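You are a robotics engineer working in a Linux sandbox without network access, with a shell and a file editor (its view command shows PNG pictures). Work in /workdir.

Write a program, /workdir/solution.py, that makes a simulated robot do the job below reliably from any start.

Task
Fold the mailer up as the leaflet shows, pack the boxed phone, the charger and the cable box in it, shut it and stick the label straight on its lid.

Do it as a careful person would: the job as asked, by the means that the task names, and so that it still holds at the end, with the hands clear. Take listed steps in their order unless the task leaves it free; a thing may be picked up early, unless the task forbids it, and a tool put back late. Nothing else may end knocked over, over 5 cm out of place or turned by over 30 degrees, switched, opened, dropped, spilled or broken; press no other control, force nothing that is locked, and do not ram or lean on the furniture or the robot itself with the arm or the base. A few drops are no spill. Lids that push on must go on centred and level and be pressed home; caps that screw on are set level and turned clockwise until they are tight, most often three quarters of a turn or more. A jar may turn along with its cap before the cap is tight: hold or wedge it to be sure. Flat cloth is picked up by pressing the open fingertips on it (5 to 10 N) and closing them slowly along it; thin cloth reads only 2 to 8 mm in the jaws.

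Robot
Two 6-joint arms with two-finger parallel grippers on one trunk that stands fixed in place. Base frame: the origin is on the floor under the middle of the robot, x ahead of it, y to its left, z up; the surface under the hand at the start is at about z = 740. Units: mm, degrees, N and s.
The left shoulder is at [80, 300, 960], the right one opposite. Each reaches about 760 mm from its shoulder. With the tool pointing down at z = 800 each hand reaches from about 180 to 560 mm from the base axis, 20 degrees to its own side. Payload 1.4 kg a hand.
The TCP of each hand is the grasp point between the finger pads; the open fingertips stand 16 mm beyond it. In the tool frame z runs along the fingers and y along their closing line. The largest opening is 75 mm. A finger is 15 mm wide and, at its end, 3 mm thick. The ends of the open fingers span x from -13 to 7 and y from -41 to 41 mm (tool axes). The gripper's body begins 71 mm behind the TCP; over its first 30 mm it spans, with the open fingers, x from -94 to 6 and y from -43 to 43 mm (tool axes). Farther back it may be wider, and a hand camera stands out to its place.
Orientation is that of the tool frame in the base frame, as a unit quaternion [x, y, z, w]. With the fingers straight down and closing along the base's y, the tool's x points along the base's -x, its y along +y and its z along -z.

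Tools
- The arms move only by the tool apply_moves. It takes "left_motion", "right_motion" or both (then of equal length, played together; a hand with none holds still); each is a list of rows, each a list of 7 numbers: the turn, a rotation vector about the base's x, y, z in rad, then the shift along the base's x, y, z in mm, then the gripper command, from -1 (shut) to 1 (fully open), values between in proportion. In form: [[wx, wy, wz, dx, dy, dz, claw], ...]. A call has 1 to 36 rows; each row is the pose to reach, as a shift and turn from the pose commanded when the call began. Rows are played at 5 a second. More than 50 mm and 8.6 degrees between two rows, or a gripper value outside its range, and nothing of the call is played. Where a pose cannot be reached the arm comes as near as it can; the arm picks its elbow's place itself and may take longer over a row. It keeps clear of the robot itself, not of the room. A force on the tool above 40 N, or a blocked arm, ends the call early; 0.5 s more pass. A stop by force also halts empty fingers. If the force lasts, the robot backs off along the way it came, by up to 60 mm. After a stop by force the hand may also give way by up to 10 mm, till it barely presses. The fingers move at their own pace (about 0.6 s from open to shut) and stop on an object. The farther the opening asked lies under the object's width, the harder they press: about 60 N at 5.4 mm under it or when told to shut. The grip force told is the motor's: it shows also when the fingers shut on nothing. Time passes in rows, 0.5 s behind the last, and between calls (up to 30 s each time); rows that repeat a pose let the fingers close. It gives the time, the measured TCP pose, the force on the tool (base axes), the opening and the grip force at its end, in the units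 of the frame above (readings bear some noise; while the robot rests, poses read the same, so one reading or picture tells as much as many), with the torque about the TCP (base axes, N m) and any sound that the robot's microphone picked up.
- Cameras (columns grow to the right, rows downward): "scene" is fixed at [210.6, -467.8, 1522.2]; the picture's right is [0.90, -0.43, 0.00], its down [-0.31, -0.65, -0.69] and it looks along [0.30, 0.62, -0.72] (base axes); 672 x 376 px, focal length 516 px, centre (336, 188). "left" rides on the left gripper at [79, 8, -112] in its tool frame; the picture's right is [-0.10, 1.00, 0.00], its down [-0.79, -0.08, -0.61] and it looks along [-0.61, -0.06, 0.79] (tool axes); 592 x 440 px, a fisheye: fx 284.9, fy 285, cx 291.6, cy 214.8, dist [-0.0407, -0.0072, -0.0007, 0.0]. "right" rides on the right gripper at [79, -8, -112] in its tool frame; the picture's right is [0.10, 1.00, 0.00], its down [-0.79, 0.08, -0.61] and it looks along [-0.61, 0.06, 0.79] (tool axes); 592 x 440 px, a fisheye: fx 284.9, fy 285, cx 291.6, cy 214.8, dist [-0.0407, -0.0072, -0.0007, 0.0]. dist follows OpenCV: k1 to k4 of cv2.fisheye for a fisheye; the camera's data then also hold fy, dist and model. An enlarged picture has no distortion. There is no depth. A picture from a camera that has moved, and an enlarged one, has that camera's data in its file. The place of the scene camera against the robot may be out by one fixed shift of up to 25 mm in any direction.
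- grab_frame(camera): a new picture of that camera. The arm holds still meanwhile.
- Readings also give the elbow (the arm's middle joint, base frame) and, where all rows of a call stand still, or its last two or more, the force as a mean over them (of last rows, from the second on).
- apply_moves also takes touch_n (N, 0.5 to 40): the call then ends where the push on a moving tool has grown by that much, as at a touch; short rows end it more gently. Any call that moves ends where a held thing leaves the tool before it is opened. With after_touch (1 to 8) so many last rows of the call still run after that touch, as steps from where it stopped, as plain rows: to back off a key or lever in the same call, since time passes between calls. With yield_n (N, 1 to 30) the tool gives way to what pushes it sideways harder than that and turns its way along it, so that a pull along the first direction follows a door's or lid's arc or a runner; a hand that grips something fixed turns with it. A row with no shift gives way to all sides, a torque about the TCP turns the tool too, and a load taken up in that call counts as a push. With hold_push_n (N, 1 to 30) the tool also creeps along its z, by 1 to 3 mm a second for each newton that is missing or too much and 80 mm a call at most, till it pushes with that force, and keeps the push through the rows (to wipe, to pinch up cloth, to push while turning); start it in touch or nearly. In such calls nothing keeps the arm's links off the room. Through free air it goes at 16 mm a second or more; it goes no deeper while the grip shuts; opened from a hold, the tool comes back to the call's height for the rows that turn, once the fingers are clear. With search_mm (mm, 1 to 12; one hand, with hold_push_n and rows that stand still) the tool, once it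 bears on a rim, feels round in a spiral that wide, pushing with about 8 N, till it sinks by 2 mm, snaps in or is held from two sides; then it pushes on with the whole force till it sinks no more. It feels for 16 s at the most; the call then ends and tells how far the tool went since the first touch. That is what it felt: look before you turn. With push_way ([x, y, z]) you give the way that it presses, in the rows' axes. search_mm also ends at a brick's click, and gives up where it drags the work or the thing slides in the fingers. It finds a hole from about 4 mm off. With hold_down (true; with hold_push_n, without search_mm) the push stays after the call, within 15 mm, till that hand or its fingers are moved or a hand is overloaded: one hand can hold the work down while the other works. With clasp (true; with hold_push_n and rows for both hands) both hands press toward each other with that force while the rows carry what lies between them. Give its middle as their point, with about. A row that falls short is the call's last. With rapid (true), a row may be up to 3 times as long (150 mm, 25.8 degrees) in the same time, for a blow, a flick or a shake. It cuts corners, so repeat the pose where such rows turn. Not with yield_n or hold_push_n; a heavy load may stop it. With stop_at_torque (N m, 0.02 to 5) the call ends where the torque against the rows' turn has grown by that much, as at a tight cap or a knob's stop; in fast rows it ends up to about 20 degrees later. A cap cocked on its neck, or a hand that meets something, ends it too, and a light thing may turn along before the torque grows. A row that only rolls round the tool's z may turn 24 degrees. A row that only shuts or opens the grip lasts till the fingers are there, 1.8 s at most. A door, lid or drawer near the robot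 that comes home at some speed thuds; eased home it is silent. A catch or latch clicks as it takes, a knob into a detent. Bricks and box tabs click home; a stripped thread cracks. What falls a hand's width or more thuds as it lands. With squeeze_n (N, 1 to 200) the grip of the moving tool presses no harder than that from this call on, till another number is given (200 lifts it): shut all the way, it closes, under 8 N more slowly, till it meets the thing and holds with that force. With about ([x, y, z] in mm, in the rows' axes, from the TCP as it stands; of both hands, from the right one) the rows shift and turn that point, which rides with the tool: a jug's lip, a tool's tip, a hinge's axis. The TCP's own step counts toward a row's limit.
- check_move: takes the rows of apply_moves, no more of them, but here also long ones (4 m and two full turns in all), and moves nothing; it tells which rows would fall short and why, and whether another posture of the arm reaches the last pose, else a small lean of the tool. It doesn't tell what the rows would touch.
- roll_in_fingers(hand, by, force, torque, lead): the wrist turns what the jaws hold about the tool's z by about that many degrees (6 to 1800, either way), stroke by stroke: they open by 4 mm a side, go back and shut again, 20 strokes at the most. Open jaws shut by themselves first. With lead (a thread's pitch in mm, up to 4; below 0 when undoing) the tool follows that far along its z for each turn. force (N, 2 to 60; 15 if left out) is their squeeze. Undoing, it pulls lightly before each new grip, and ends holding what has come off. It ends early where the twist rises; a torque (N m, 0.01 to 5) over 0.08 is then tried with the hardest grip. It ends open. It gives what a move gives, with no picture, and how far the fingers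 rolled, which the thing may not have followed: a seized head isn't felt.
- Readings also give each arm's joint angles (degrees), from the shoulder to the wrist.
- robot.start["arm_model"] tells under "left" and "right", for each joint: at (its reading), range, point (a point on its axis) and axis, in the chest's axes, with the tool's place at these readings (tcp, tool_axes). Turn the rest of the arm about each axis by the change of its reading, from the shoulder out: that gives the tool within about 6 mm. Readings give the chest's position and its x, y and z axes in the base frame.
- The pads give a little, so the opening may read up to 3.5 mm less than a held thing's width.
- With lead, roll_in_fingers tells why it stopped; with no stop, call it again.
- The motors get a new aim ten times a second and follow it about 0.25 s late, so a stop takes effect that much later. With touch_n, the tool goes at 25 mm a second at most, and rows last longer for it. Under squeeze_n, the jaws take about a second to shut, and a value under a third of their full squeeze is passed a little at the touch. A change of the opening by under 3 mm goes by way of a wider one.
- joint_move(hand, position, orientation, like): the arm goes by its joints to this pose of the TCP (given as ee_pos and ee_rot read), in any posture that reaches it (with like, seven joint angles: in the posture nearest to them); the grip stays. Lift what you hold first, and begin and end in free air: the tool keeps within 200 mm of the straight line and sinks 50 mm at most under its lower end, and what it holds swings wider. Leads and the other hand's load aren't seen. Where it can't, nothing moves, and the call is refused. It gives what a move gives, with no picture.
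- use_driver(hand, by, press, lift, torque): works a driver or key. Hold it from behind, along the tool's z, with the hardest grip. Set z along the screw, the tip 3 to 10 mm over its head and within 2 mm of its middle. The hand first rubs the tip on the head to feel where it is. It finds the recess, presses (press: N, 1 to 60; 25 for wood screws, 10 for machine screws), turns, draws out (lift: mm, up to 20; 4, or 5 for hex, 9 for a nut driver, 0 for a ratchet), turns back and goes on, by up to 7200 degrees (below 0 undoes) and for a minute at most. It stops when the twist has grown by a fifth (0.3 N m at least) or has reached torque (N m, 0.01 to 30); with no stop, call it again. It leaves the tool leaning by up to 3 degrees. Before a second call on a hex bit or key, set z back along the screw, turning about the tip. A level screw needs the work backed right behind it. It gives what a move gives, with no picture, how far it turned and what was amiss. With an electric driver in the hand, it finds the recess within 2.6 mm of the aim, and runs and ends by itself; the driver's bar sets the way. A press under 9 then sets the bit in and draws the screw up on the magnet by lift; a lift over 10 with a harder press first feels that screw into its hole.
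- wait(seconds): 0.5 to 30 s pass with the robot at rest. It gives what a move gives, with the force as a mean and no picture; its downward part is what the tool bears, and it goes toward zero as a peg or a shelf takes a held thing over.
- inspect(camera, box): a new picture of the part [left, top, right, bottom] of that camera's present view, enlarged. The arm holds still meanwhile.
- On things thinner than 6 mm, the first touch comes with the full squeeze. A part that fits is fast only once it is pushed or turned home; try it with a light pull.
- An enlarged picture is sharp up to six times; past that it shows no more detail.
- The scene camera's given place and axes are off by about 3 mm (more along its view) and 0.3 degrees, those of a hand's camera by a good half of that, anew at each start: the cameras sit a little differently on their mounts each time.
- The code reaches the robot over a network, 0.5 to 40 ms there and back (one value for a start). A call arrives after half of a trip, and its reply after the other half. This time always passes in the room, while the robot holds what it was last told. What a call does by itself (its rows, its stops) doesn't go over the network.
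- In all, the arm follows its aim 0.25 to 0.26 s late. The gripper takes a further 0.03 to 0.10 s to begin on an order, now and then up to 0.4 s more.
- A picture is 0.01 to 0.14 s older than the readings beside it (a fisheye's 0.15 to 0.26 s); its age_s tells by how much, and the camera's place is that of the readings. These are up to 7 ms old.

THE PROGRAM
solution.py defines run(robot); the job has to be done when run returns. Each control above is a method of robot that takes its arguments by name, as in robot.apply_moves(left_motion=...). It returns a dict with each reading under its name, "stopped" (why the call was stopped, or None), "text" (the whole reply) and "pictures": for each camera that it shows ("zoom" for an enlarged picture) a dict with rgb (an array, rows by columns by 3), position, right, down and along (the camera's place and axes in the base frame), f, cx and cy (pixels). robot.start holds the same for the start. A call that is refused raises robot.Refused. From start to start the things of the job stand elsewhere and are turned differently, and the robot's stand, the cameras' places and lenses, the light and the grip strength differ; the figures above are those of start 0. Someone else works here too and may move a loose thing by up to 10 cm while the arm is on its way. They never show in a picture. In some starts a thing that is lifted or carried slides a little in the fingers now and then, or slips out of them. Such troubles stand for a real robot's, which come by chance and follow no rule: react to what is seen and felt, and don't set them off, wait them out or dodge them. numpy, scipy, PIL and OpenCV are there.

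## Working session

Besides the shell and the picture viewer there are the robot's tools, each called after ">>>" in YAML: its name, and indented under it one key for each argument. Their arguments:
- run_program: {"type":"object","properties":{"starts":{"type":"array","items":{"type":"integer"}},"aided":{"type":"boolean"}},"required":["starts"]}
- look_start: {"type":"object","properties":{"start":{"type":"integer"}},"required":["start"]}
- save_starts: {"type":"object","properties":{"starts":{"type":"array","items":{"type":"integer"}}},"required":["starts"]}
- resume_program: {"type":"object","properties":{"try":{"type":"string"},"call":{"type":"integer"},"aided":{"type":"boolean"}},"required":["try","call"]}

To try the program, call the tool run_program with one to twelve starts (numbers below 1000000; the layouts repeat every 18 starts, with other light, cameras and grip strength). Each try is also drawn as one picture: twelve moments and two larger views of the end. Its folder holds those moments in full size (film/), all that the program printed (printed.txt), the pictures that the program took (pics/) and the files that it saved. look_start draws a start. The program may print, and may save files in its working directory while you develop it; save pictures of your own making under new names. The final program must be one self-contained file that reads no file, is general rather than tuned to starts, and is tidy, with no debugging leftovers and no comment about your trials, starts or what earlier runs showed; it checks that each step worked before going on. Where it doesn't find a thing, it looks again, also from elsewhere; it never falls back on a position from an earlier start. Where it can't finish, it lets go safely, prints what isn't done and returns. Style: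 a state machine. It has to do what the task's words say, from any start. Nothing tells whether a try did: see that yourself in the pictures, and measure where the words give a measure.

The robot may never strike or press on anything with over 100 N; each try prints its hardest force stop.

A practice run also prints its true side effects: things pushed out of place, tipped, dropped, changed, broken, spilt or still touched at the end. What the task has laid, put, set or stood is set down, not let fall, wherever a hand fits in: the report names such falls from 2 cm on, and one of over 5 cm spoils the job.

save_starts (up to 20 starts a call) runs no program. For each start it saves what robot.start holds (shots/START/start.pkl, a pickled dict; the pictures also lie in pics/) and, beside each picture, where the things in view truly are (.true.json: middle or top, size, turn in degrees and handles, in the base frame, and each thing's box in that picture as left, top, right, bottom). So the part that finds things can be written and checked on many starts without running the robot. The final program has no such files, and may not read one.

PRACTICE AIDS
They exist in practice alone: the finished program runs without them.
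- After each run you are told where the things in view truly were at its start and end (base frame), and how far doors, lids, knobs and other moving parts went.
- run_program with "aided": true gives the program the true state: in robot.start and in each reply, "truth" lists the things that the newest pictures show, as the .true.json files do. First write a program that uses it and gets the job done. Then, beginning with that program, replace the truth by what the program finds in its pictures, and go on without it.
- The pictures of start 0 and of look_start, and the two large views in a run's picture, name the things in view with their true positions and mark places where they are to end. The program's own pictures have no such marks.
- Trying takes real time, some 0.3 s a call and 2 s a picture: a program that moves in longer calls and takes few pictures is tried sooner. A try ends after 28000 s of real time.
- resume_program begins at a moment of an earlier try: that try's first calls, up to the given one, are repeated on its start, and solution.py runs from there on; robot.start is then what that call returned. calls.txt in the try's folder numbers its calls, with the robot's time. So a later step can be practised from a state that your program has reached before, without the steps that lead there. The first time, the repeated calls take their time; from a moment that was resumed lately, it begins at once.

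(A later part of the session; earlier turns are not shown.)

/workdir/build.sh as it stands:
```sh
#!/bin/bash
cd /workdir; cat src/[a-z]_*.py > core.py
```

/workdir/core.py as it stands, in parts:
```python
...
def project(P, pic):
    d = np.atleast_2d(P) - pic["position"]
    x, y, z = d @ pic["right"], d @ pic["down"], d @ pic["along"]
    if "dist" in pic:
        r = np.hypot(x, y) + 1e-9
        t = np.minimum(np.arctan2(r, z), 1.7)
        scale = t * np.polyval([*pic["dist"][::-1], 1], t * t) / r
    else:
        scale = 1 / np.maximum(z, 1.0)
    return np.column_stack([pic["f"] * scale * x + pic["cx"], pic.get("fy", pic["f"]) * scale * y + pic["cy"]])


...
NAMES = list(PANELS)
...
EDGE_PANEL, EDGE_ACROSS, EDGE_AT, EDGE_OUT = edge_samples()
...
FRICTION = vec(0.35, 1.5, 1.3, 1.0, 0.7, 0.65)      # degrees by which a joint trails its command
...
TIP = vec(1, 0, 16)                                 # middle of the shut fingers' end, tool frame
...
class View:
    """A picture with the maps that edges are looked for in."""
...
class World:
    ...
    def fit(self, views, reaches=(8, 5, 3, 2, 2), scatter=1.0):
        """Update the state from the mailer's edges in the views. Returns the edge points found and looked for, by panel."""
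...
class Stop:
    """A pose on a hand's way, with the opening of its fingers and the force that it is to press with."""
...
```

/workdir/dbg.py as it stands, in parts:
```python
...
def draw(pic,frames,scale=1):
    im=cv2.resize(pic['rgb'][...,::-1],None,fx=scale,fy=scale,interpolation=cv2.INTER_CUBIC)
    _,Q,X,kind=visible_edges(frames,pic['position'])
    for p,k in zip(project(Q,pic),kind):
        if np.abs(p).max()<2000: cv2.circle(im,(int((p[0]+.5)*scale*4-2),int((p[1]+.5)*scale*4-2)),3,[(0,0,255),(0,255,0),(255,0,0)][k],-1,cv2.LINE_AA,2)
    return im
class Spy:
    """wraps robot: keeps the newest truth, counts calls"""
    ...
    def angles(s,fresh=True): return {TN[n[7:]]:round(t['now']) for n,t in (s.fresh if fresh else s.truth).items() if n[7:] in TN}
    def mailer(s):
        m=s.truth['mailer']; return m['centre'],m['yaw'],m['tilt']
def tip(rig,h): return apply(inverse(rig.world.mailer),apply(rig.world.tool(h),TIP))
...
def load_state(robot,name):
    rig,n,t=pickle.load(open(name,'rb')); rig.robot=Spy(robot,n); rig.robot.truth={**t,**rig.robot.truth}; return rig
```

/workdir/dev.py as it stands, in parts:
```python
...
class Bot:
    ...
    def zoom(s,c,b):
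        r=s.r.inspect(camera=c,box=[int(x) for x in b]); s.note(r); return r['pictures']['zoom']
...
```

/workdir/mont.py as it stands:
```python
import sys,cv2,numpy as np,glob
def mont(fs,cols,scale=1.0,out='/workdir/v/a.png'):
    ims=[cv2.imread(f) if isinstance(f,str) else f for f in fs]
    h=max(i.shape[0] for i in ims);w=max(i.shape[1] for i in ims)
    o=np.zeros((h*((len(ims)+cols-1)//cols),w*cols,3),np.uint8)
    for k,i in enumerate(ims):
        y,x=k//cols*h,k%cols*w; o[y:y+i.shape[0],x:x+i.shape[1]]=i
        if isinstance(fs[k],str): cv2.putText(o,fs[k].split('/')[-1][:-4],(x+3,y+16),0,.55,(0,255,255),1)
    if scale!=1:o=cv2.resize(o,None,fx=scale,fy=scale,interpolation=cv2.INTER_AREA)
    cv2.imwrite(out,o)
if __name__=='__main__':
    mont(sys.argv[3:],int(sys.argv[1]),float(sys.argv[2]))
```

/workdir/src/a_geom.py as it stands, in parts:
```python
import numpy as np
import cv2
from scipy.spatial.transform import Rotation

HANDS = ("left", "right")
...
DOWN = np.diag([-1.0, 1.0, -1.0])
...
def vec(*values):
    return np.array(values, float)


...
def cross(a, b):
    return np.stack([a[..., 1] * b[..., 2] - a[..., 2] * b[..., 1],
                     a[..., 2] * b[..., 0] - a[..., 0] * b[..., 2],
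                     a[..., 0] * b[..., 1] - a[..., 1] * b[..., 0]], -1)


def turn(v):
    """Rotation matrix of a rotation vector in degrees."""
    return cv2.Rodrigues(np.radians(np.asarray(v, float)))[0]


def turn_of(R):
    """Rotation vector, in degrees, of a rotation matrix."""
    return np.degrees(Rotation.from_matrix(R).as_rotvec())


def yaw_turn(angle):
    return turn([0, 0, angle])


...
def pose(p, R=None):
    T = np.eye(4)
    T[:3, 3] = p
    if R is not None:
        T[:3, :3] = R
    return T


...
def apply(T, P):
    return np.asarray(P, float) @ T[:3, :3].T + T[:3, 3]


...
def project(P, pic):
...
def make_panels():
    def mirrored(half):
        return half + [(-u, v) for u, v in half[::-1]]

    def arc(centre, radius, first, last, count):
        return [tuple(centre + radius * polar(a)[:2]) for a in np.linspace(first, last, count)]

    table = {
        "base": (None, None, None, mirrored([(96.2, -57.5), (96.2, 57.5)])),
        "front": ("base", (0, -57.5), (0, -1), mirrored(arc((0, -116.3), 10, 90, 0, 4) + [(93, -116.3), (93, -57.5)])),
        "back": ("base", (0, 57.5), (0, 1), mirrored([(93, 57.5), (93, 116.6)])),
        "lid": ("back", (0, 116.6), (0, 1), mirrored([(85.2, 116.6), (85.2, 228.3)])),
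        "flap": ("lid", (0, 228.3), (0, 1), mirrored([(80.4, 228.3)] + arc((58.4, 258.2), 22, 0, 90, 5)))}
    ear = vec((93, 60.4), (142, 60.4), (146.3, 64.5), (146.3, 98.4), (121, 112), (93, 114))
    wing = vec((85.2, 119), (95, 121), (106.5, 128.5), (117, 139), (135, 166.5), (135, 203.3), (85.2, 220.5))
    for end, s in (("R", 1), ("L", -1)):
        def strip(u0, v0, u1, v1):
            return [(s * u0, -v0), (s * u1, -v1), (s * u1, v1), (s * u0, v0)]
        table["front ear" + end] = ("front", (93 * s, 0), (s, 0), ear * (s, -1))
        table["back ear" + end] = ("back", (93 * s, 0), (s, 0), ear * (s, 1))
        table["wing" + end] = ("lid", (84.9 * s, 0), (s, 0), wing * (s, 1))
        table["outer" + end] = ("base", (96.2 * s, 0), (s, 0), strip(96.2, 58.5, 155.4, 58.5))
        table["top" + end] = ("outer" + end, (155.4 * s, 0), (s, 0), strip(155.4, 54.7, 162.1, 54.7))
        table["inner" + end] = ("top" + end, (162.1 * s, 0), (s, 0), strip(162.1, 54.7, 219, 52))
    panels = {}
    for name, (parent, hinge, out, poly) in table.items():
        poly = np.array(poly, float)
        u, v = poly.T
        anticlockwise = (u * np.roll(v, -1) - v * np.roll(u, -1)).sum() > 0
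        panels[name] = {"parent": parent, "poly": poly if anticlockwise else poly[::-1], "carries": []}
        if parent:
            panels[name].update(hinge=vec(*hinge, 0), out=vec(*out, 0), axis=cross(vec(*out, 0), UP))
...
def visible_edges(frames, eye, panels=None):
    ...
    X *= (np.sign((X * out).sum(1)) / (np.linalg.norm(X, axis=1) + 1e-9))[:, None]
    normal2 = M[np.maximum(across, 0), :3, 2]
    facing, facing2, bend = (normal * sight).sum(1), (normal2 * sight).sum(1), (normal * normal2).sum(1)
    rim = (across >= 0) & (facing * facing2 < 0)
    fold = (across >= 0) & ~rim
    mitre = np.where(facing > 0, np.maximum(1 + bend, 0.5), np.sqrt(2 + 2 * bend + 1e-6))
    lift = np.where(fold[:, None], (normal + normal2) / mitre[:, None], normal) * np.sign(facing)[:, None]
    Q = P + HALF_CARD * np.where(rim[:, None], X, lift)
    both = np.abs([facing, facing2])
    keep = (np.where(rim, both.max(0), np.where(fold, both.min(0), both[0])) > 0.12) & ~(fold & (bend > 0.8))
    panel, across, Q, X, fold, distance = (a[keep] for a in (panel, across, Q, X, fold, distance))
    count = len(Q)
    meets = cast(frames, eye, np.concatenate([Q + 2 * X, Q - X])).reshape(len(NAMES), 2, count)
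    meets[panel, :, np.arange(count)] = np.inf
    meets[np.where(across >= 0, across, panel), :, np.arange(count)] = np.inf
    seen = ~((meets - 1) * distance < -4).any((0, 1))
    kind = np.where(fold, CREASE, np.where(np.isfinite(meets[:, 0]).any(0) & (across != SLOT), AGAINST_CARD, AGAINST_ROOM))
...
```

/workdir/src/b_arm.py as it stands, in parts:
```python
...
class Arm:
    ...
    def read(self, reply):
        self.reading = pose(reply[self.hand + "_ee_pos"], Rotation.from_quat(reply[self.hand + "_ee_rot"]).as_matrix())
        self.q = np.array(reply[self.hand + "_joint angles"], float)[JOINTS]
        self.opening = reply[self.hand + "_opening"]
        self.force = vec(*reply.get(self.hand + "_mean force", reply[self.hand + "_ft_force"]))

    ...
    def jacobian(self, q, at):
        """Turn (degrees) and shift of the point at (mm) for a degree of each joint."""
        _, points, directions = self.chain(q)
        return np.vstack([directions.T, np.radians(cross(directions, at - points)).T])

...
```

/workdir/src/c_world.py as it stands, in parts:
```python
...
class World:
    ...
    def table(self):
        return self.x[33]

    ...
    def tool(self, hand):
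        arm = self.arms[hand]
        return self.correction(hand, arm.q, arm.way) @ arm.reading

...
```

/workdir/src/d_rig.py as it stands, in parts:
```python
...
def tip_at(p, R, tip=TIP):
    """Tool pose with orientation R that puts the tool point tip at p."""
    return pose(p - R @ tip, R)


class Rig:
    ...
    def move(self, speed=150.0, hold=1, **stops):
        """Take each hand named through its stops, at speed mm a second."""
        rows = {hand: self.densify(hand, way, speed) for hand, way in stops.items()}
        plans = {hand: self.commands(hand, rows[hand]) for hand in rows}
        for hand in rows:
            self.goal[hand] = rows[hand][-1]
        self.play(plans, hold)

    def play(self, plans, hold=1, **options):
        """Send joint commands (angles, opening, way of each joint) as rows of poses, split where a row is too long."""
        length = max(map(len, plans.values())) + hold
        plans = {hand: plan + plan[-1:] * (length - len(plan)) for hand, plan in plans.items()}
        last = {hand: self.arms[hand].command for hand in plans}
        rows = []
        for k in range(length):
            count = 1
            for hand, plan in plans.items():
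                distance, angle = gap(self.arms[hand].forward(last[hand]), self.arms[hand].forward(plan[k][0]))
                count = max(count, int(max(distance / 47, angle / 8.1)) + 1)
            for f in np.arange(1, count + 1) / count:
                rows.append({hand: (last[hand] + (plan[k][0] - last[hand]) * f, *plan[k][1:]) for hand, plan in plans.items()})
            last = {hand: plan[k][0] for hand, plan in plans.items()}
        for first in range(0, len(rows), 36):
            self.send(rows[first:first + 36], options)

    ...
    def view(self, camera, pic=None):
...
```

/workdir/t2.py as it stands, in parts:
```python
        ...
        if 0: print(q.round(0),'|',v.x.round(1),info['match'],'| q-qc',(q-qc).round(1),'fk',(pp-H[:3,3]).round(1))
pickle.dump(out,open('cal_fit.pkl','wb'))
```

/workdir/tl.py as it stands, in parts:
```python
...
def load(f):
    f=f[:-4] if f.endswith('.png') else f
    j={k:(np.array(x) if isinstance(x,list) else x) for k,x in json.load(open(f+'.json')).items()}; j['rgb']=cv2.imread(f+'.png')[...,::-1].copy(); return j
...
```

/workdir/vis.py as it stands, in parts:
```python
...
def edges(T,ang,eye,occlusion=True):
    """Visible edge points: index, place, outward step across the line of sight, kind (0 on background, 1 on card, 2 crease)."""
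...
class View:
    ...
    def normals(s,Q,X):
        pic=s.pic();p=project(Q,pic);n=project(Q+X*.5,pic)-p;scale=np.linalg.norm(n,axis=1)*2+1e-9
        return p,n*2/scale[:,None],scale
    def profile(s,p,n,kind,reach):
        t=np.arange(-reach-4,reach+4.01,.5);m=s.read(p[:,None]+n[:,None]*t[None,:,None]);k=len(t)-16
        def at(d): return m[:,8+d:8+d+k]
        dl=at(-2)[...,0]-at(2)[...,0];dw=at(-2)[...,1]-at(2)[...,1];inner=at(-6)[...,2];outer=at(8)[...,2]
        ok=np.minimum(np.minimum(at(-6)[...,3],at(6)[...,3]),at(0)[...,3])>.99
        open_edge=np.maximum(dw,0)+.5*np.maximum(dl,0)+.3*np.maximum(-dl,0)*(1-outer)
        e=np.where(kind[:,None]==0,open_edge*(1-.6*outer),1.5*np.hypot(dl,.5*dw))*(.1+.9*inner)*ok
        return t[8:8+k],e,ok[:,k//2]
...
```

>>> run_program:
  starts: [10]
  aided: true

```text
start 10: the program ran to its end; ended at 24 s after 24 calls; force stops 0; side effects: wm box is still touched; picture: runs/006_start10/film.png
truly, at the start (base frame, mm): mailer middle [359.0, -2.0, 741.0], turned -91.0 degrees; boxed phone middle [293.0, 288.0, 750.0], turned -84.0 degrees; mailer inside top [363.0, -2.0, 743.0], turned -91.0 degrees; charger middle [450.0, 286.0, 753.0], turned 91.0 degrees; cable box middle [505.0, 185.0, 749.0], turned 11.0 degrees; label middle [465.0, -295.0, 815.0], turned -103.0 degrees; mailer right outer wall middle [357.0, -128.0, 741.0], turned to -0.0 degrees (shut 90.0, open 0.0); mailer left inner wall middle [363.0, 190.0, 741.0], turned to 0.0 degrees (shut 90.0, open 0.0); mailer right front ear middle [272.0, -118.0, 741.0], turned to -0.0 degrees (shut 90.0, open 0.0); mailer right wall top middle [357.0, -160.0, 741.0], turned to 0.0 degrees (shut 90.0, open 0.0); mailer left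 wall top middle [362.0, 157.0, 741.0], turned to 0.0 degrees (shut 90.0, open 0.0); mailer front wall middle [273.0, 0.0, 741.0], turned to 0.0 degrees (shut 90.0, open 0.0); mailer right inner wall middle [356.0, -193.0, 741.0], turned to 0.0 degrees (shut 90.0, open 0.0); mailer left outer wall middle [362.0, 124.0, 741.0], turned to -0.0 degrees (shut 90.0, open 0.0); mailer left front ear middle [276.0, 118.0, 741.0], turned to -0.0 degrees (shut 90.0, open 0.0); mailer right back ear middle [443.0, -121.0, 741.0], turned to 0.0 degrees (shut 90.0, open 0.0)
truly, at the end (base frame, mm): mailer middle [360.0, -2.0, 741.0], turned -91.0 degrees; boxed phone middle [293.0, 288.0, 750.0], turned -84.0 degrees; mailer inside top [364.0, -2.0, 743.0], turned -91.0 degrees; charger middle [450.0, 286.0, 753.0], turned 91.0 degrees; cable box middle [505.0, 185.0, 749.0], turned 11.0 degrees; label middle [465.0, -295.0, 815.0], turned -103.0 degrees; mailer back wall middle [447.0, -3.0, 741.0], turned to 0.0 degrees (shut 90.0, open 0.0); mailer front wall middle [273.0, 0.0, 742.0], turned to 0.0 degrees (shut 90.0, open 0.0); mailer left outer wall middle [362.0, 124.0, 741.0], turned to 0.0 degrees (shut 90.0, open 0.0); mailer right inner wall middle [356.0, -193.0, 742.0], turned to -0.0 degrees (shut 90.0, open 0.0); mailer right outer wall middle [357.0, -128.0, 741.0], turned to 0.0 degrees (shut 90.0, open 0.0); mailer left back ear middle [447.0, 115.0, 742.0], turned to 0.0 degrees (shut 90.0, open 0.0); mailer right wall top middle [357.0, -160.0, 742.0], turned to -0.0 degrees (shut 90.0, open 0.0); mailer left front ear middle [276.0, 118.0, 742.0], turned to 0.0 degrees (shut 90.0, open 0.0); mailer left wall top middle [362.0, 157.0, 742.0], turned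 to -0.0 degrees (shut 90.0, open 0.0); mailer right back ear middle [443.0, -121.0, 742.0], turned to 0.0 degrees (shut 90.0, open 0.0)
truly, parts that move: mailer right outer wall turns from 90 (shut) to 0 (open) degrees: -0 at the start, -0 to -0 on the way, 0 at the end; mailer left inner wall turns from 90 (shut) to 0 (open) degrees: 0 at the start, 0 to 0 on the way, 0 at the end; mailer right front ear turns from 90 (shut) to 0 (open) degrees: -0 at the start, -0 to -0 on the way, -0 at the end; mailer right wall top turns from 90 (shut) to 0 (open) degrees: 0 at the start, 0 to 0 on the way, -0 at the end; mailer left wall top turns from 90 (shut) to 0 (open) degrees: 0 at the start, 0 to 0 on the way, -0 at the end; mailer front wall turns from 90 (shut) to 0 (open) degrees: 0 at the start, 0 to 0 on the way, 0 at the end; mailer right inner wall turns from 90 (shut) to 0 (open) degrees: 0 at the start, 0 to 0 on the way, -0 at the end; mailer left outer wall turns from 90 (shut) to 0 (open) degrees: -0 at the start, -0 to -0 on the way, 0 at the end
1125 1183 [  0.6  -0.8   0.5  -1.   -0.9  -0.9   0.   -0.    0.    0.2  -0.    0.1  -0.9   0.7  -0.5   1.8   0.6  -0.9   0.    0.   -0.   -0.3   0.   -0.1  -0.1   0.1  -0.    7.6
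  -2.4   8.7 -91.  359.2  -5.9 739.9]
left miss [-6.3  3.8 -8.2] [ 22.1  15.9 122.3  20.2  85.9  39.6]
right miss [-5.6 -1.1 -6.2] [ 23.7  14.2 123.1  17.4  84.2  40.1]
520 549 [  0.6  -0.7   1.9  -1.4  -1.1  -1.4  -0.3  -0.5  -0.1  -0.    0.5  -1.3  -0.7   0.6   0.1   1.7   0.3  -0.6   0.   -0.    0.   -0.5  -0.1  -0.5  -0.1   0.1  -0.1   4.5
  -1.9   7.4 -91.  356.7  -5.6 738.5] [array([ 0.7,  0.4, -0.3, -1.7,  0.9, -0.5]), array([ 0.1,  0.3,  0.1, -0.4, -0.3,  0.3])]
left miss [-1.4  2.  -0.1] [ 38.6  13.2 123.1  23.8  92.8 -34.4]
right miss [-3.4 -2.1 -1.7] [ 40.1  12.1 125.   20.8  91.3 -35.3]
595 611 [  0.8  -0.6   1.5  -1.5  -1.2  -1.4  -0.5  -0.3  -0.2  -0.5   1.6  -1.2  -0.9   0.7  -0.1   1.7   0.4  -0.3  -0.    0.1   0.    0.9  -0.1  -0.6  -0.1   0.2  -0.4  -0.3
   0.1   7.3 -91.4 357.1  -4.8 738.6] [array([-0.2, -0.1,  0.9,  0.5, -1.1, -0.1]), array([ 0. ,  0.2, -0.2,  1. , -0.9, -0.4])]
left miss [ 0.3 -1.  -1.3] [ 30.5  21.6 117.   11.9  88.9  -2.1]
right miss [ 0.8  0.2 -1.3] [ 32.   20.4 118.4   9.   87.5  -3.3]
598 630 [  0.6  -0.5   1.5  -1.6  -1.2  -1.9  -0.6  -0.3  -0.2  -0.6   1.4  -1.   -0.8   0.8  -0.1   1.7   0.4  -0.4  -0.1   0.2   0.    0.7  -0.1  -0.6  -0.    0.2  -0.5  -1.3
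   1.    7.1 -91.6 357.3  -4.3 738.5] [array([ 0.4, -0.4, -0.7,  0.6, -0.3,  0.1]), array([-0.3,  0. ,  0.7, -0.2, -0.1,  0.7])]
saved s0.pkl call 9
10 0 [-13.   -5.3   3.8] [-0.4 -1.4  2.7] [-0.5  1.1  0.5 -0.7 -0.4 -0.7]
    243 246 [-0.3 -0.3 -0.2  1.5 -1.9 -1.7]
5 0 [-7.9  2.6  4. ] [-5.4  3.4  2.2] [-0.5  1.1 -0.7 -0.7  0.6 -0.5]
    250 257 [-0.2 -0.6 -0.2  2.3 -1.6 -1.6]
1.5 0 [-8.1  3.9  2.8] [ 1.  -1.8  6.6] [-0.4  1.5  1.7 -0.8 -1.   0.7]
    253 260 [-0.4 -0.3  0.2  1.5 -2.3 -1.4]
1.5 3 [-7.3  4.9  2.8] [ 2.6 -3.4  9.2] [-0.4  2.3  1.9  2.7 -1.   0.8]
1.5 6 [-7.5  4.6  2.5] [ 2.8 -3.2 11.7] [-0.4  3.3  2.3  3.6 -1.   0.8]
1.5 10 [-8.2  3.9  1.9] [ 2.5 -2.6 14.9] [-0.4  4.5  2.6  5.2 -1.   0.7]
    254 260 [-0.5 -0.2  0.3  1.2 -2.5 -0.8]
1.5 15 [-9.3  2.9  1.1] [-0.8 -0.1 18.6] [-0.4  5.8  3.3  6.2 -1.   0.7]
1.5 6 [-7.6  4.6  2.6] [-0.9  0.3 12.1] [-0.3  3.4  1.9  4.1 -1.   0.7]
1.5 0 [-6.7  5.3  3.2] [-0.9  0.3  6.9] [-0.3  1.8  1.   2.7 -0.9  0.6]
    255 261 [-0.2  0.1  0.3  0.3 -1.  -1.9]
```

```bash
cd /workdir
cat > t5.py <<'E'
from vis import *; from tl import *
import vis
np.set_printoptions(precision=2,suppress=True,linewidth=190)
out=pickle.load(open('cal_fit.pkl','rb'))
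rows=[]
for k,L in out.items():
    for d in L:
        v=View(d['pic'],d['H'][:3,3],4,15,[(d['H'],d['op'])]);v.x=d['x'].copy()
        pic=v.pic();idx,Q,X,kind,F=edges(d['T'],{},pic['position']);p,n,sc=v.normals(Q,X);t,e,ok=v.profile(p,n,kind,3)
        j=np.clip(e.argmax(1),1,len(t)-2);a=np.arange(len(j));e0,e1,e2=e[a,j-1],e[a,j],e[a,j+1];off=t[j]+.25*np.clip((e0-e2)/np.minimum(e0-2*e1+e2,-1e-6),-1,1)
        O=EDGE_OUT[idx]@d['T'][:3,:3].T; V=pic['position']-Q;V/=np.linalg.norm(V,axis=1)[:,None]
        g=(O*X).sum(1)*sc; side=np.maximum(0,(O*V).sum(1))*sc
        m=ok&(e1>.15)&(abs(off)<2.5)
        rows.append(np.c_[idx,off,g,side,kind][m])
R=np.concatenate(rows);idx=R[:,0].astype(int)
key={}
for i in np.unique(idx):
    nm=NAMES[EDGE_PANEL[i]].rstrip('LR');o=EDGE_OUT[i].copy();a=EDGE_AT[i]
    if a[0]<0:o[0]*=-1
    if nm=='inner' and o[0]>.9: nm+='tab' if 19<abs(a[1])<41 else ''
    key[i]=(nm,round(o[0],1)+0.,round(o[1],1)+0.)
ks=sorted(set(key.values()));A=np.zeros((len(R),len(ks)+2));A[np.arange(len(R)),[ks.index(key[i]) for i in idx]]=R[:,2];A[:,-2]=1;A[:,-1]=R[:,3]
x=np.linalg.lstsq(A,R[:,1],rcond=None)[0];print('px bias',x[-2],'side',x[-1],'rms',R[:,1].std(),(R[:,1]-A@x).std())
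print('; '.join(f'{k[0]} {k[1]},{k[2]}: {v:.2f}' for k,v in zip(ks,x)))
E
python3 t5.py
```

```text
px bias -0.03576106930684039 side 0.22979852067270787 rms 0.5871738282130067 0.4721486362678939
back 0.0,1.0: -0.07; back 1.0,0.0: 0.23; base -1.0,0.0: -0.10; base 0.0,-1.0: 0.90; base 0.0,1.0: 0.58; base 1.0,0.0: -0.44; bear 0.0,-1.0: 0.43; bear 0.1,1.0: 0.30; bear 0.5,0.9: 0.11; bear 0.7,-0.7: -0.44; bear 1.0,0.0: -0.17; fear 0.0,1.0: 0.70; fear 0.1,-1.0: 0.36; fear 0.5,-0.9: 0.18; fear 0.7,0.7: -0.29; fear 1.0,0.0: -0.03; flap 0.0,1.0: 0.05; flap 0.2,1.0: 0.01; flap 0.6,0.8: -0.03; flap 0.8,0.6: -0.09; flap 1.0,0.0: 0.19; flap 1.0,0.2: 0.04; front -1.0,-0.3: -0.57; front -0.7,-0.7: -0.64; front -0.3,-1.0: -0.79; front 0.0,-1.0: -0.02; front 1.0,0.0: 0.34; inner 0.0,-1.0: 0.00; inner 0.0,1.0: 0.04; inner 1.0,0.0: -0.24; innertab 1.0,0.0: 1.80; lid 0.0,1.0: -0.80; lid 1.0,0.0: 0.50; outer 0.0,-1.0: 0.65; outer 0.0,1.0: 0.80; outer 1.0,0.0: 0.30; top 0.0,-1.0: 0.07; top 0.0,1.0: 0.07; wing 0.2,-1.0: -0.06; wing 0.3,0.9: 0.31; wing 0.5,-0.8: 0.91; wing 0.7,-0.7: 0.89; wing 0.8,-0.5: 0.87; wing 1.0,0.0: -0.26
```

```bash
cd /workdir; python3 - <<'E'
s=open('src/a_geom.py').read()
s=s.replace("arc((0, -116.3), 10, 90, 0, 4)","arc((0, -116.3), 10.7, 90, 0, 4)")
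s=s.replace("wing = vec((85.2, 119), (95, 121), (106.5, 128.5), (117, 139), (135, 166.5), (135, 203.3), (85.2, 220.5))","wing = vec((85.2, 119), (95.3, 120.6), (107.2, 127.8), (117.8, 138.4), (134.8, 165.2), (134.8, 203.7), (85.2, 220.8))")
s=s.replace("""        table["inner" + end] = ("top" + end, (162.1 * s, 0), (s, 0), strip(162.1, 54.7, 219, 52))""","""        table["inner" + end] = ("top" + end, (162.1 * s, 0), (s, 0), np.concatenate([inner * (s, -1), inner[::-1] * (s, 1)]))""")
s=s.replace("    for end, s in ((\"R\", 1), (\"L\", -1)):\n        def strip","    inner = vec((162.1, 54.7), (218.8, 52), (218.8, 41), (220.9, 38.5), (220.9, 21.5), (218.8, 19))\n    for end, s in ((\"R\", 1), (\"L\", -1)):\n        def strip")
s=s.replace("    both = np.abs([facing, facing2])","    Q += X * (0.23 * (across < 0) * np.maximum((out * sight).sum(1), 0))[:, None]\n    both = np.abs([facing, facing2])")
open('src/a_geom.py','w').write(s)
s=open('src/d_rig.py').read()
s=s.replace("""    def play(self""","""    def settle(self, hand, tolerance=1.2, tries=4):
        \"\"\"Creep, joint by joint, until the fingertip is where the last move aimed it. Returns how far off it stays.\"\"\"
        arm, goal = self.arms[hand], self.goal[hand].T
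        for attempt in range(tries + 1):
            now = self.world.tool(hand)
            error = np.concatenate([turn_of(goal[:3, :3] @ now[:3, :3].T), apply(goal, TIP) - apply(now, TIP)])
            if np.linalg.norm(error[3:]) < tolerance or attempt == tries:
                return np.linalg.norm(error[3:])
            weights = vec(0.5, 0.5, 0.5, 1, 1, 1)
            J = arm.jacobian(arm.q, apply(now, TIP)) * weights[:, None]
            best = None
            for flips in itertools.product((1, -1), repeat=6):
                way = np.where(arm.way == 0, 1, arm.way) * flips
                step, miss = nnls(np.vstack([J * way, 0.3 * np.eye(6)]), np.concatenate([error * weights, np.zeros(6)]))
                cost = miss + 0.5 * FRICTION @ (np.array(flips) < 0)
                if best is None or cost < best[0]:
                    best = cost, step * way
            step = np.where(np.abs(best[1]) > 0.02, best[1], 0)
            way = np.where(step == 0, arm.way, np.sign(step))
            command = np.where(way == arm.way, arm.command, arm.q + 0.85 * FRICTION * way) + step
            self.play({hand: [(command, arm.grip, way)]}, 1)

    def play(self""")
open('src/d_rig.py','w').write(s)
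s=open('src/a_geom.py').read()
s=s.replace("import numpy as np\nimport cv2\n","import itertools\n\nimport cv2\nimport numpy as np\nfrom scipy.optimize import nnls\n")
open('src/a_geom.py','w').write(s)
E
./build.sh; cat >> dbg.py <<'E'
def lean(az,tilt,roll=0): return yaw_turn(az)@turn([0,-tilt,0])@yaw_turn(roll)@DOWN
def snap(rig,tag,cams=('scene',),zoom=None):
    r=rig.robot; A={}
    for c in cams:
        if c=='scene':
            p=r.start0['pictures']['scene'] if hasattr(r,'start0_') else None
            sc=rig.scene; c0=project(apply(rig.world.mailer,[0,30,50] if zoom is None else zoom[:3]),sc)[0]; k=sc['f']/np.linalg.norm(sc['position']-rig.world.mailer[:3,3])*(250 if zoom is None else zoom[3])
            c0=np.clip(c0,[k,k*.56],[672-k,376-k*.56])
            p=r.inspect(camera='scene',box=[int(x) for x in (c0[0]-k,c0[1]-k*.56,c0[0]+k,c0[1]+k*.56)])['pictures']['zoom']
        else: p=r.grab_frame(camera=c)['pictures'][c]
        A.update(r.angles())
    print(tag,r.n,{k:v for k,v in A.items() if v},r.mailer(),'L',tip(rig,'left'),rig.arms['left'].force,'R',tip(rig,'right'),rig.arms['right'].force)
E
cat > solution.py <<'E'
import sys; sys.path.insert(0,'/workdir')
from dbg import *
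def run(robot):
    rig=load_state(robot,'/workdir/runs/006_start10/s0.pkl'); w=rig.world; robot=rig.robot
    rig.scene=robot.grab_frame(camera='scene')['pictures']['scene']
    M=w.mailer; P=lambda *p: apply(M,p)
    RL=lean(-45,25,0); RR=turn([40,0,0])@DOWN
    rig.move(right=[Stop(tip_at(P(156,-80,25),RR))],left=[Stop(tip_at(P(0,-20,25),RL))])
    print(rig.settle('left'),rig.settle('right'))
    w.fit([rig.view(c) for c in HANDS]); M=w.mailer
    rig.move(speed=50,right=[Stop(tip_at(P(155,-80,4),RR))],left=[Stop(tip_at(P(0,-20,1.5),RL)),Stop(tip_at(P(0,-20,1.5),RL),0,(0,0,-10))])
    rig.move(speed=30,right=[Stop(tip_at(P(153,-80,-1),RR),0,(0,0,-2)),Stop(tip_at(P(142,-80,-1),RR),0,(0,0,-2))])
    snap(rig,'edge',('right','scene'))
    def arc(a,r): return Stop(tip_at(P(93+r*np.cos(np.radians(a)),-80,r*np.sin(np.radians(a))),RR))
    rig.move(speed=30,right=[arc(10,48),arc(20,46)]); snap(rig,'20',('right','scene'))
    rig.move(speed=50,right=[arc(35,42),arc(50,40)]); snap(rig,'50',('right',))
    rig.move(speed=50,right=[arc(70,40),arc(90,40)]); snap(rig,'90',('right','scene'))
    rig.move(speed=50,right=[arc(70,40),arc(50,40),arc(35,70)]); snap(rig,'rel',('right','scene'))
    rig.move(speed=80,right=[arc(35,45),arc(70,40),arc(90,40),arc(110,40),arc(130,40)]); snap(rig,'130',('right',))
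    rig.move(speed=80,right=[arc(110,40),arc(90,40),arc(70,40),arc(50,70)]); snap(rig,'rel',('right','scene'))
    robot.wait(seconds=10); snap(rig,'10s',('right',))
    rig.move(speed=80,right=[arc(50,45),arc(70,40),arc(90,40),arc(110,40),arc(130,40),arc(150,40),arc(165,40)]); snap(rig,'165',('right',))
    rig.move(speed=80,right=[arc(140,40),arc(110,40),arc(90,40),arc(70,40),arc(50,70)]); snap(rig,'rel',('right','scene'))
    robot.wait(seconds=10); snap(rig,'10s',('right',))
E
```

```text
(no output)
```

>>> resume_program:
  try: "006_start10"
  call: 9
  aided: true

```text
start 10: the program crashed; ended at 17 s after 10 calls; force stops 0; side effects: wm box is still touched; picture: runs/007_start10/film.png
truly, at the start (base frame, mm): mailer middle [359.0, -2.0, 741.0], turned -91.0 degrees; boxed phone middle [293.0, 288.0, 750.0], turned -84.0 degrees; mailer inside top [363.0, -2.0, 743.0], turned -91.0 degrees; charger middle [450.0, 286.0, 753.0], turned 91.0 degrees; cable box middle [505.0, 185.0, 749.0], turned 11.0 degrees; label middle [465.0, -295.0, 815.0], turned -103.0 degrees; mailer right outer wall middle [357.0, -128.0, 741.0], turned to -0.0 degrees (shut 90.0, open 0.0); mailer left inner wall middle [363.0, 190.0, 741.0], turned to 0.0 degrees (shut 90.0, open 0.0); mailer right front ear middle [272.0, -118.0, 741.0], turned to -0.0 degrees (shut 90.0, open 0.0); mailer right wall top middle [357.0, -160.0, 741.0], turned to 0.0 degrees (shut 90.0, open 0.0); mailer left wall top middle [362.0, 157.0, 741.0], turned to 0.0 degrees (shut 90.0, open 0.0); mailer front wall middle [273.0, 0.0, 741.0], turned to 0.0 degrees (shut 90.0, open 0.0); mailer right inner wall middle [356.0, -193.0, 741.0], turned to 0.0 degrees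 (shut 90.0, open 0.0); mailer left outer wall middle [362.0, 124.0, 741.0], turned to -0.0 degrees (shut 90.0, open 0.0); mailer left front ear middle [276.0, 118.0, 741.0], turned to -0.0 degrees (shut 90.0, open 0.0); mailer right back ear middle [443.0, -121.0, 741.0], turned to 0.0 degrees (shut 90.0, open 0.0)
truly, at the end (base frame, mm): mailer middle [360.0, -2.0, 741.0], turned -91.0 degrees; boxed phone middle [293.0, 288.0, 750.0], turned -84.0 degrees; mailer inside top [364.0, -2.0, 743.0], turned -91.0 degrees; cable box middle [505.0, 185.0, 749.0], turned 11.0 degrees; label middle [465.0, -295.0, 815.0], turned -103.0 degrees; mailer right front ear middle [272.0, -118.0, 741.0], turned to 0.0 degrees (shut 90.0, open 0.0); mailer front wall middle [273.0, 0.0, 741.0], turned to 0.0 degrees (shut 90.0, open 0.0); mailer right wall top middle [357.0, -160.0, 742.0], turned to -0.0 degrees (shut 90.0, open 0.0); mailer right inner wall middle [356.0, -193.0, 742.0], turned to -0.0 degrees (shut 90.0, open 0.0); mailer right outer wall middle [357.0, -128.0, 741.0], turned to 0.0 degrees (shut 90.0, open 0.0); mailer back wall middle [447.0, -3.0, 741.0], turned to -0.0 degrees (shut 90.0, open 0.0); mailer left outer wall middle [362.0, 124.0, 741.0], turned to 0.0 degrees (shut 90.0, open 0.0); mailer left front ear middle [276.0, 118.0, 741.0], turned to 0.0 degrees (shut 90.0, open 0.0); mailer left wall top middle [362.0, 157.0, 742.0], turned to -0.0 degrees (shut 90.0, open 0.0); mailer left back ear middle [447.0, 115.0, 741.0], turned to 0.0 degrees (shut 90.0, open 0.0); mailer left inner wall middle [363.0, 190.0, 742.0], turned to -0.0 degrees (shut 90.0, open 0.0)
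truly, parts that move: mailer right outer wall turns from 90 (shut) to 0 (open) degrees: -0 at the start, -0 to -0 on the way, 0 at the end; mailer left inner wall turns from 90 (shut) to 0 (open) degrees: 0 at the start, 0 to 0 on the way, -0 at the end; mailer right front ear turns from 90 (shut) to 0 (open) degrees: -0 at the start, -0 to -0 on the way, 0 at the end; mailer right wall top turns from 90 (shut) to 0 (open) degrees: 0 at the start, 0 to 0 on the way, -0 at the end; mailer left wall top turns from 90 (shut) to 0 (open) degrees: 0 at the start, 0 to 0 on the way, -0 at the end; mailer front wall turns from 90 (shut) to 0 (open) degrees: 0 at the start, 0 to 0 on the way, 0 at the end; mailer right inner wall turns from 90 (shut) to 0 (open) degrees: 0 at the start, 0 to 0 on the way, -0 at the end; mailer left outer wall turns from 90 (shut) to 0 (open) degrees: -0 at the start, -0 to -0 on the way, 0 at the end
0.3825782456053782 0.93647307745403
Traceback (most recent call last):
  File "solution.py", line 13, in run
    snap(rig,'edge',('right','scene'))
    ~~~~^^^^^^^^^^^^^^^^^^^^^^^^^^^^^^
  File "/workdir/dbg.py", line 44, in snap
    p=r.start0['pictures']['scene'] if hasattr(r,'start0_') else None
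      ~~~~~~~~^^^^^^^^^^^^
TypeError: 'function' object is not subscriptable
```

```bash
cd /workdir; sed -i '/r.start0/d' dbg.py
```

```text
(no output)
```

>>> resume_program:
  try: "006_start10"
  call: 9
  aided: true

```text
start 10: the program crashed; ended at 21 s after 15 calls; force stops 1, the hardest at 40 N; side effects: wm box is still touched; picture: runs/008_start10/film.png
truly, at the start (base frame, mm): mailer middle [359.0, -2.0, 741.0], turned -91.0 degrees; boxed phone middle [293.0, 288.0, 750.0], turned -84.0 degrees; mailer inside top [363.0, -2.0, 743.0], turned -91.0 degrees; charger middle [450.0, 286.0, 753.0], turned 91.0 degrees; cable box middle [505.0, 185.0, 749.0], turned 11.0 degrees; label middle [465.0, -295.0, 815.0], turned -103.0 degrees; mailer right outer wall middle [357.0, -128.0, 741.0], turned to -0.0 degrees (shut 90.0, open 0.0); mailer left inner wall middle [363.0, 190.0, 741.0], turned to 0.0 degrees (shut 90.0, open 0.0); mailer right front ear middle [272.0, -118.0, 741.0], turned to -0.0 degrees (shut 90.0, open 0.0); mailer right wall top middle [357.0, -160.0, 741.0], turned to 0.0 degrees (shut 90.0, open 0.0); mailer left wall top middle [362.0, 157.0, 741.0], turned to 0.0 degrees (shut 90.0, open 0.0); mailer front wall middle [273.0, 0.0, 741.0], turned to 0.0 degrees (shut 90.0, open 0.0); mailer right inner wall middle [356.0, -193.0, 741.0], turned to 0.0 degrees (shut 90.0, open 0.0); mailer left outer wall middle [362.0, 124.0, 741.0], turned to -0.0 degrees (shut 90.0, open 0.0); mailer left front ear middle [276.0, 118.0, 741.0], turned to -0.0 degrees (shut 90.0, open 0.0); mailer right back ear middle [443.0, -121.0, 741.0], turned to 0.0 degrees (shut 90.0, open 0.0)
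truly, at the end (base frame, mm): mailer middle [360.0, 0.0, 741.0], turned -92.0 degrees; boxed phone middle [293.0, 288.0, 750.0], turned -84.0 degrees; mailer inside top [364.0, -1.0, 743.0], turned -92.0 degrees; cable box middle [505.0, 185.0, 749.0], turned 11.0 degrees; label middle [465.0, -295.0, 815.0], turned -103.0 degrees; mailer right front ear middle [271.0, -116.0, 742.0], turned to 1.2 degrees (shut 90.0, open 0.0); mailer front wall middle [273.0, 2.0, 742.0], turned to 0.1 degrees (shut 90.0, open 0.0); mailer right wall top middle [355.0, -159.0, 742.0], turned to -0.0 degrees (shut 90.0, open 0.0); mailer right outer wall middle [356.0, -126.0, 742.0], turned to 0.1 degrees (shut 90.0, open 0.0); mailer right inner wall middle [354.0, -192.0, 742.0], turned to -0.0 degrees (shut 90.0, open 0.0); mailer back wall middle [447.0, -3.0, 741.0], turned to -0.0 degrees (shut 90.0, open 0.0); mailer left outer wall middle [364.0, 125.0, 742.0], turned to 0.0 degrees (shut 90.0, open 0.0); mailer left front ear middle [278.0, 120.0, 742.0], turned to 0.0 degrees (shut 90.0, open 0.0); mailer left wall top middle [365.0, 158.0, 742.0], turned to -0.0 degrees (shut 90.0, open 0.0); mailer left back ear middle [449.0, 115.0, 742.0], turned to 0.0 degrees (shut 90.0, open 0.0); mailer left inner wall middle [366.0, 191.0, 742.0], turned to -0.0 degrees (shut 90.0, open 0.0)
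truly, parts that move: mailer right outer wall turns from 90 (shut) to 0 (open) degrees: -0 at the start, -0 to 0.1 on the way, 0.1 at the end; mailer left inner wall turns from 90 (shut) to 0 (open) degrees: 0 at the start, 0 to 0 on the way, -0 at the end; mailer right front ear turns from 90 (shut) to 0 (open) degrees: -0 at the start, -0 to 1.2 on the way, 1.2 at the end; mailer right wall top turns from 90 (shut) to 0 (open) degrees: 0 at the start, 0 to 0 on the way, -0 at the end; mailer left wall top turns from 90 (shut) to 0 (open) degrees: 0 at the start, 0 to 0 on the way, -0 at the end; mailer front wall turns from 90 (shut) to 0 (open) degrees: 0 at the start, 0 to 0.1 on the way, 0.1 at the end; mailer right inner wall turns from 90 (shut) to 0 (open) degrees: 0 at the start, 0 to 0 on the way, -0 at the end; mailer left outer wall turns from 90 (shut) to 0 (open) degrees: -0 at the start, -0 to -0 on the way, 0 at the end
0.8871801627877675 0.22448670176784716
edge 23 {} ([360.0, -2.0, 741.0], -91.0, 0) L [ -8.3 -28.3   1.1] [-3.6  1.5 20. ] R [153.6 -89.2  -0.5] [  3.6 -15.5  15.1]
STOPPED 24 stopped in row 3 (right hand): the force on the tool passed its limit at 40 N (the readings are from after the stop); the commanded pose is now the measured one
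TEXT 24 ['stops so far: 1, the hardest at 40 N', 'stopped in row 3 (right hand): the force on the tool passed its limit at 40 N (the readings are from after the stop); the commanded pose is now the measured one']
Traceback (most recent call last):
  File "solution.py", line 15, in run
    rig.move(speed=30,right=[arc(10,48),arc(20,46)]); snap(rig,'20',('right','scene'))
    ~~~~~~~~^^^^^^^^^^^^^^^^^^^^^^^^^^^^^^^^^^^^^^^^
  File "/workdir/core.py", line 661, in move
    self.play(plans, hold)
    ~~~~~~~~~^^^^^^^^^^^^^
  File "/workdir/core.py", line 700, in play
    self.send(rows[first:first + 36], options)
    ~~~~~~~~~^^^^^^^^^^^^^^^^^^^^^^^^^^^^^^^^^
  File "/workdir/core.py", line 720, in send
    raise Trouble(f"the move was stopped: {reply['stopped']}")
core.Trouble: the move was stopped: stopped in row 3 (right hand): the force on the tool passed its limit at 40 N (the readings are from after the stop); the commanded pose is now the measured one
```

```bash
cd /workdir
ls runs/008_start10/pics | grep png | tr '\n' ' '; python3 mont.py 2 1 $(ls runs/008_start10/pics/*.png | tail -2) runs/008_start10/film/11*
```

```text
012_right.png 013_scene.png 022_left.png 023_right.png 027_right.png 028_zoom.png 
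```

View /workdir/v/a.png

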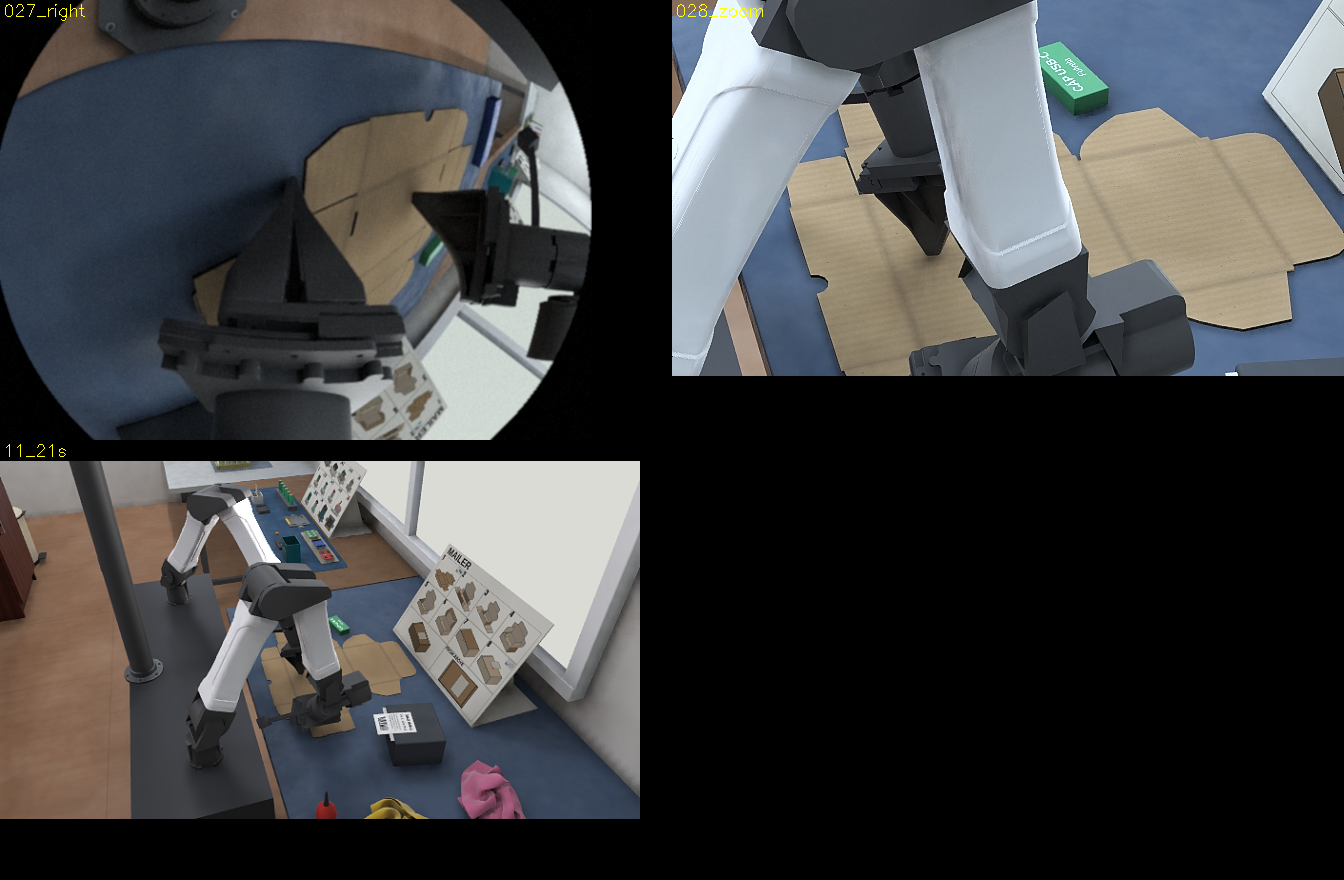

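```bash
cd /workdir; cat > t4.py <<'E'
from vis import *; from tl import *; from kin import Arm,J
np.set_printoptions(precision=2,suppress=True,linewidth=190)
for hyp in ('full','forceonly','first3','damp.1','damp.3','w3'):
  A=[];Y=[];TT=[];YT=[]
  for s in (7,10):
    D,m,am,ch=pickle.load(open(f'runs/005_start{s}/cal.pkl','rb'))
    for c in ('left','right'):
        a=Arm(dict(arm_model=am,**{'chest position':ch}),c);AA=[];YY=[]
        for d in D:
            if d['h']!=c: continue
            r=d['read'];q=np.array(r[c+'_joint angles'])[J];qc,_=a.ik(*d['cmd'],q)
            p,R,P,Ax=a.fk(q,True);Jm=np.vstack([np.cross(Ax,p-P).T/1000,Ax.T]);dq=np.radians(q-qc)
            if hyp=='full':M=np.linalg.inv(Jm.T)[:3]
            elif hyp=='forceonly':M=np.linalg.pinv(Jm[:3].T)
            elif hyp=='first3':M=np.c_[np.linalg.pinv(Jm[:3,:3].T),np.zeros((3,3))]
            elif hyp=='w3':
                W=np.diag([1,1,1,3,3,3.]);M=np.linalg.pinv(W@Jm[:3].T)@W
            else:
                l=float(hyp[4:]);M=(np.linalg.inv(Jm@Jm.T+l*l*np.eye(6))@Jm)[:3]
            AA.append(np.c_[M*dq,M]);YY.append(r.get(c+'_mean force',r[c+'_ft_force']))
        AA=np.concatenate(AA);B=np.zeros((len(AA),30));B[:,:6]=AA[:,:6];k=len(A);B[:,6+6*k:12+6*k]=AA[:,6:];A.append(B);Y+=list(np.concatenate(YY))
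  A=np.concatenate(A);Y=np.array(Y);x=np.linalg.lstsq(A,Y,rcond=None)[0];print(hyp,x[:6],Y.std(),(Y-A@x).std())
E
python3 t4.py
```

```text
full [45.23 59.03  2.76  6.86  6.35  3.57] 4.490085721741269 2.1603434125264824
forceonly [ 49.64  27.82 206.99  23.21  18.54 -37.68] 4.490085721741269 1.9186229765318559
first3 [36.51 15.54 67.1  -0.   -0.    0.  ] 4.490085721741269 2.4573163555722797
damp.1 [49.8  60.66 67.39 11.81 14.53  4.35] 4.490085721741269 1.3668822745879112
damp.3 [ 97.3  117.05 338.46  44.8   56.25  16.38] 4.490085721741269 1.8503833990669092
w3 [ 73.01  80.87 328.   -48.34  -0.45  25.66] 4.490085721741269 2.785474873339139
```

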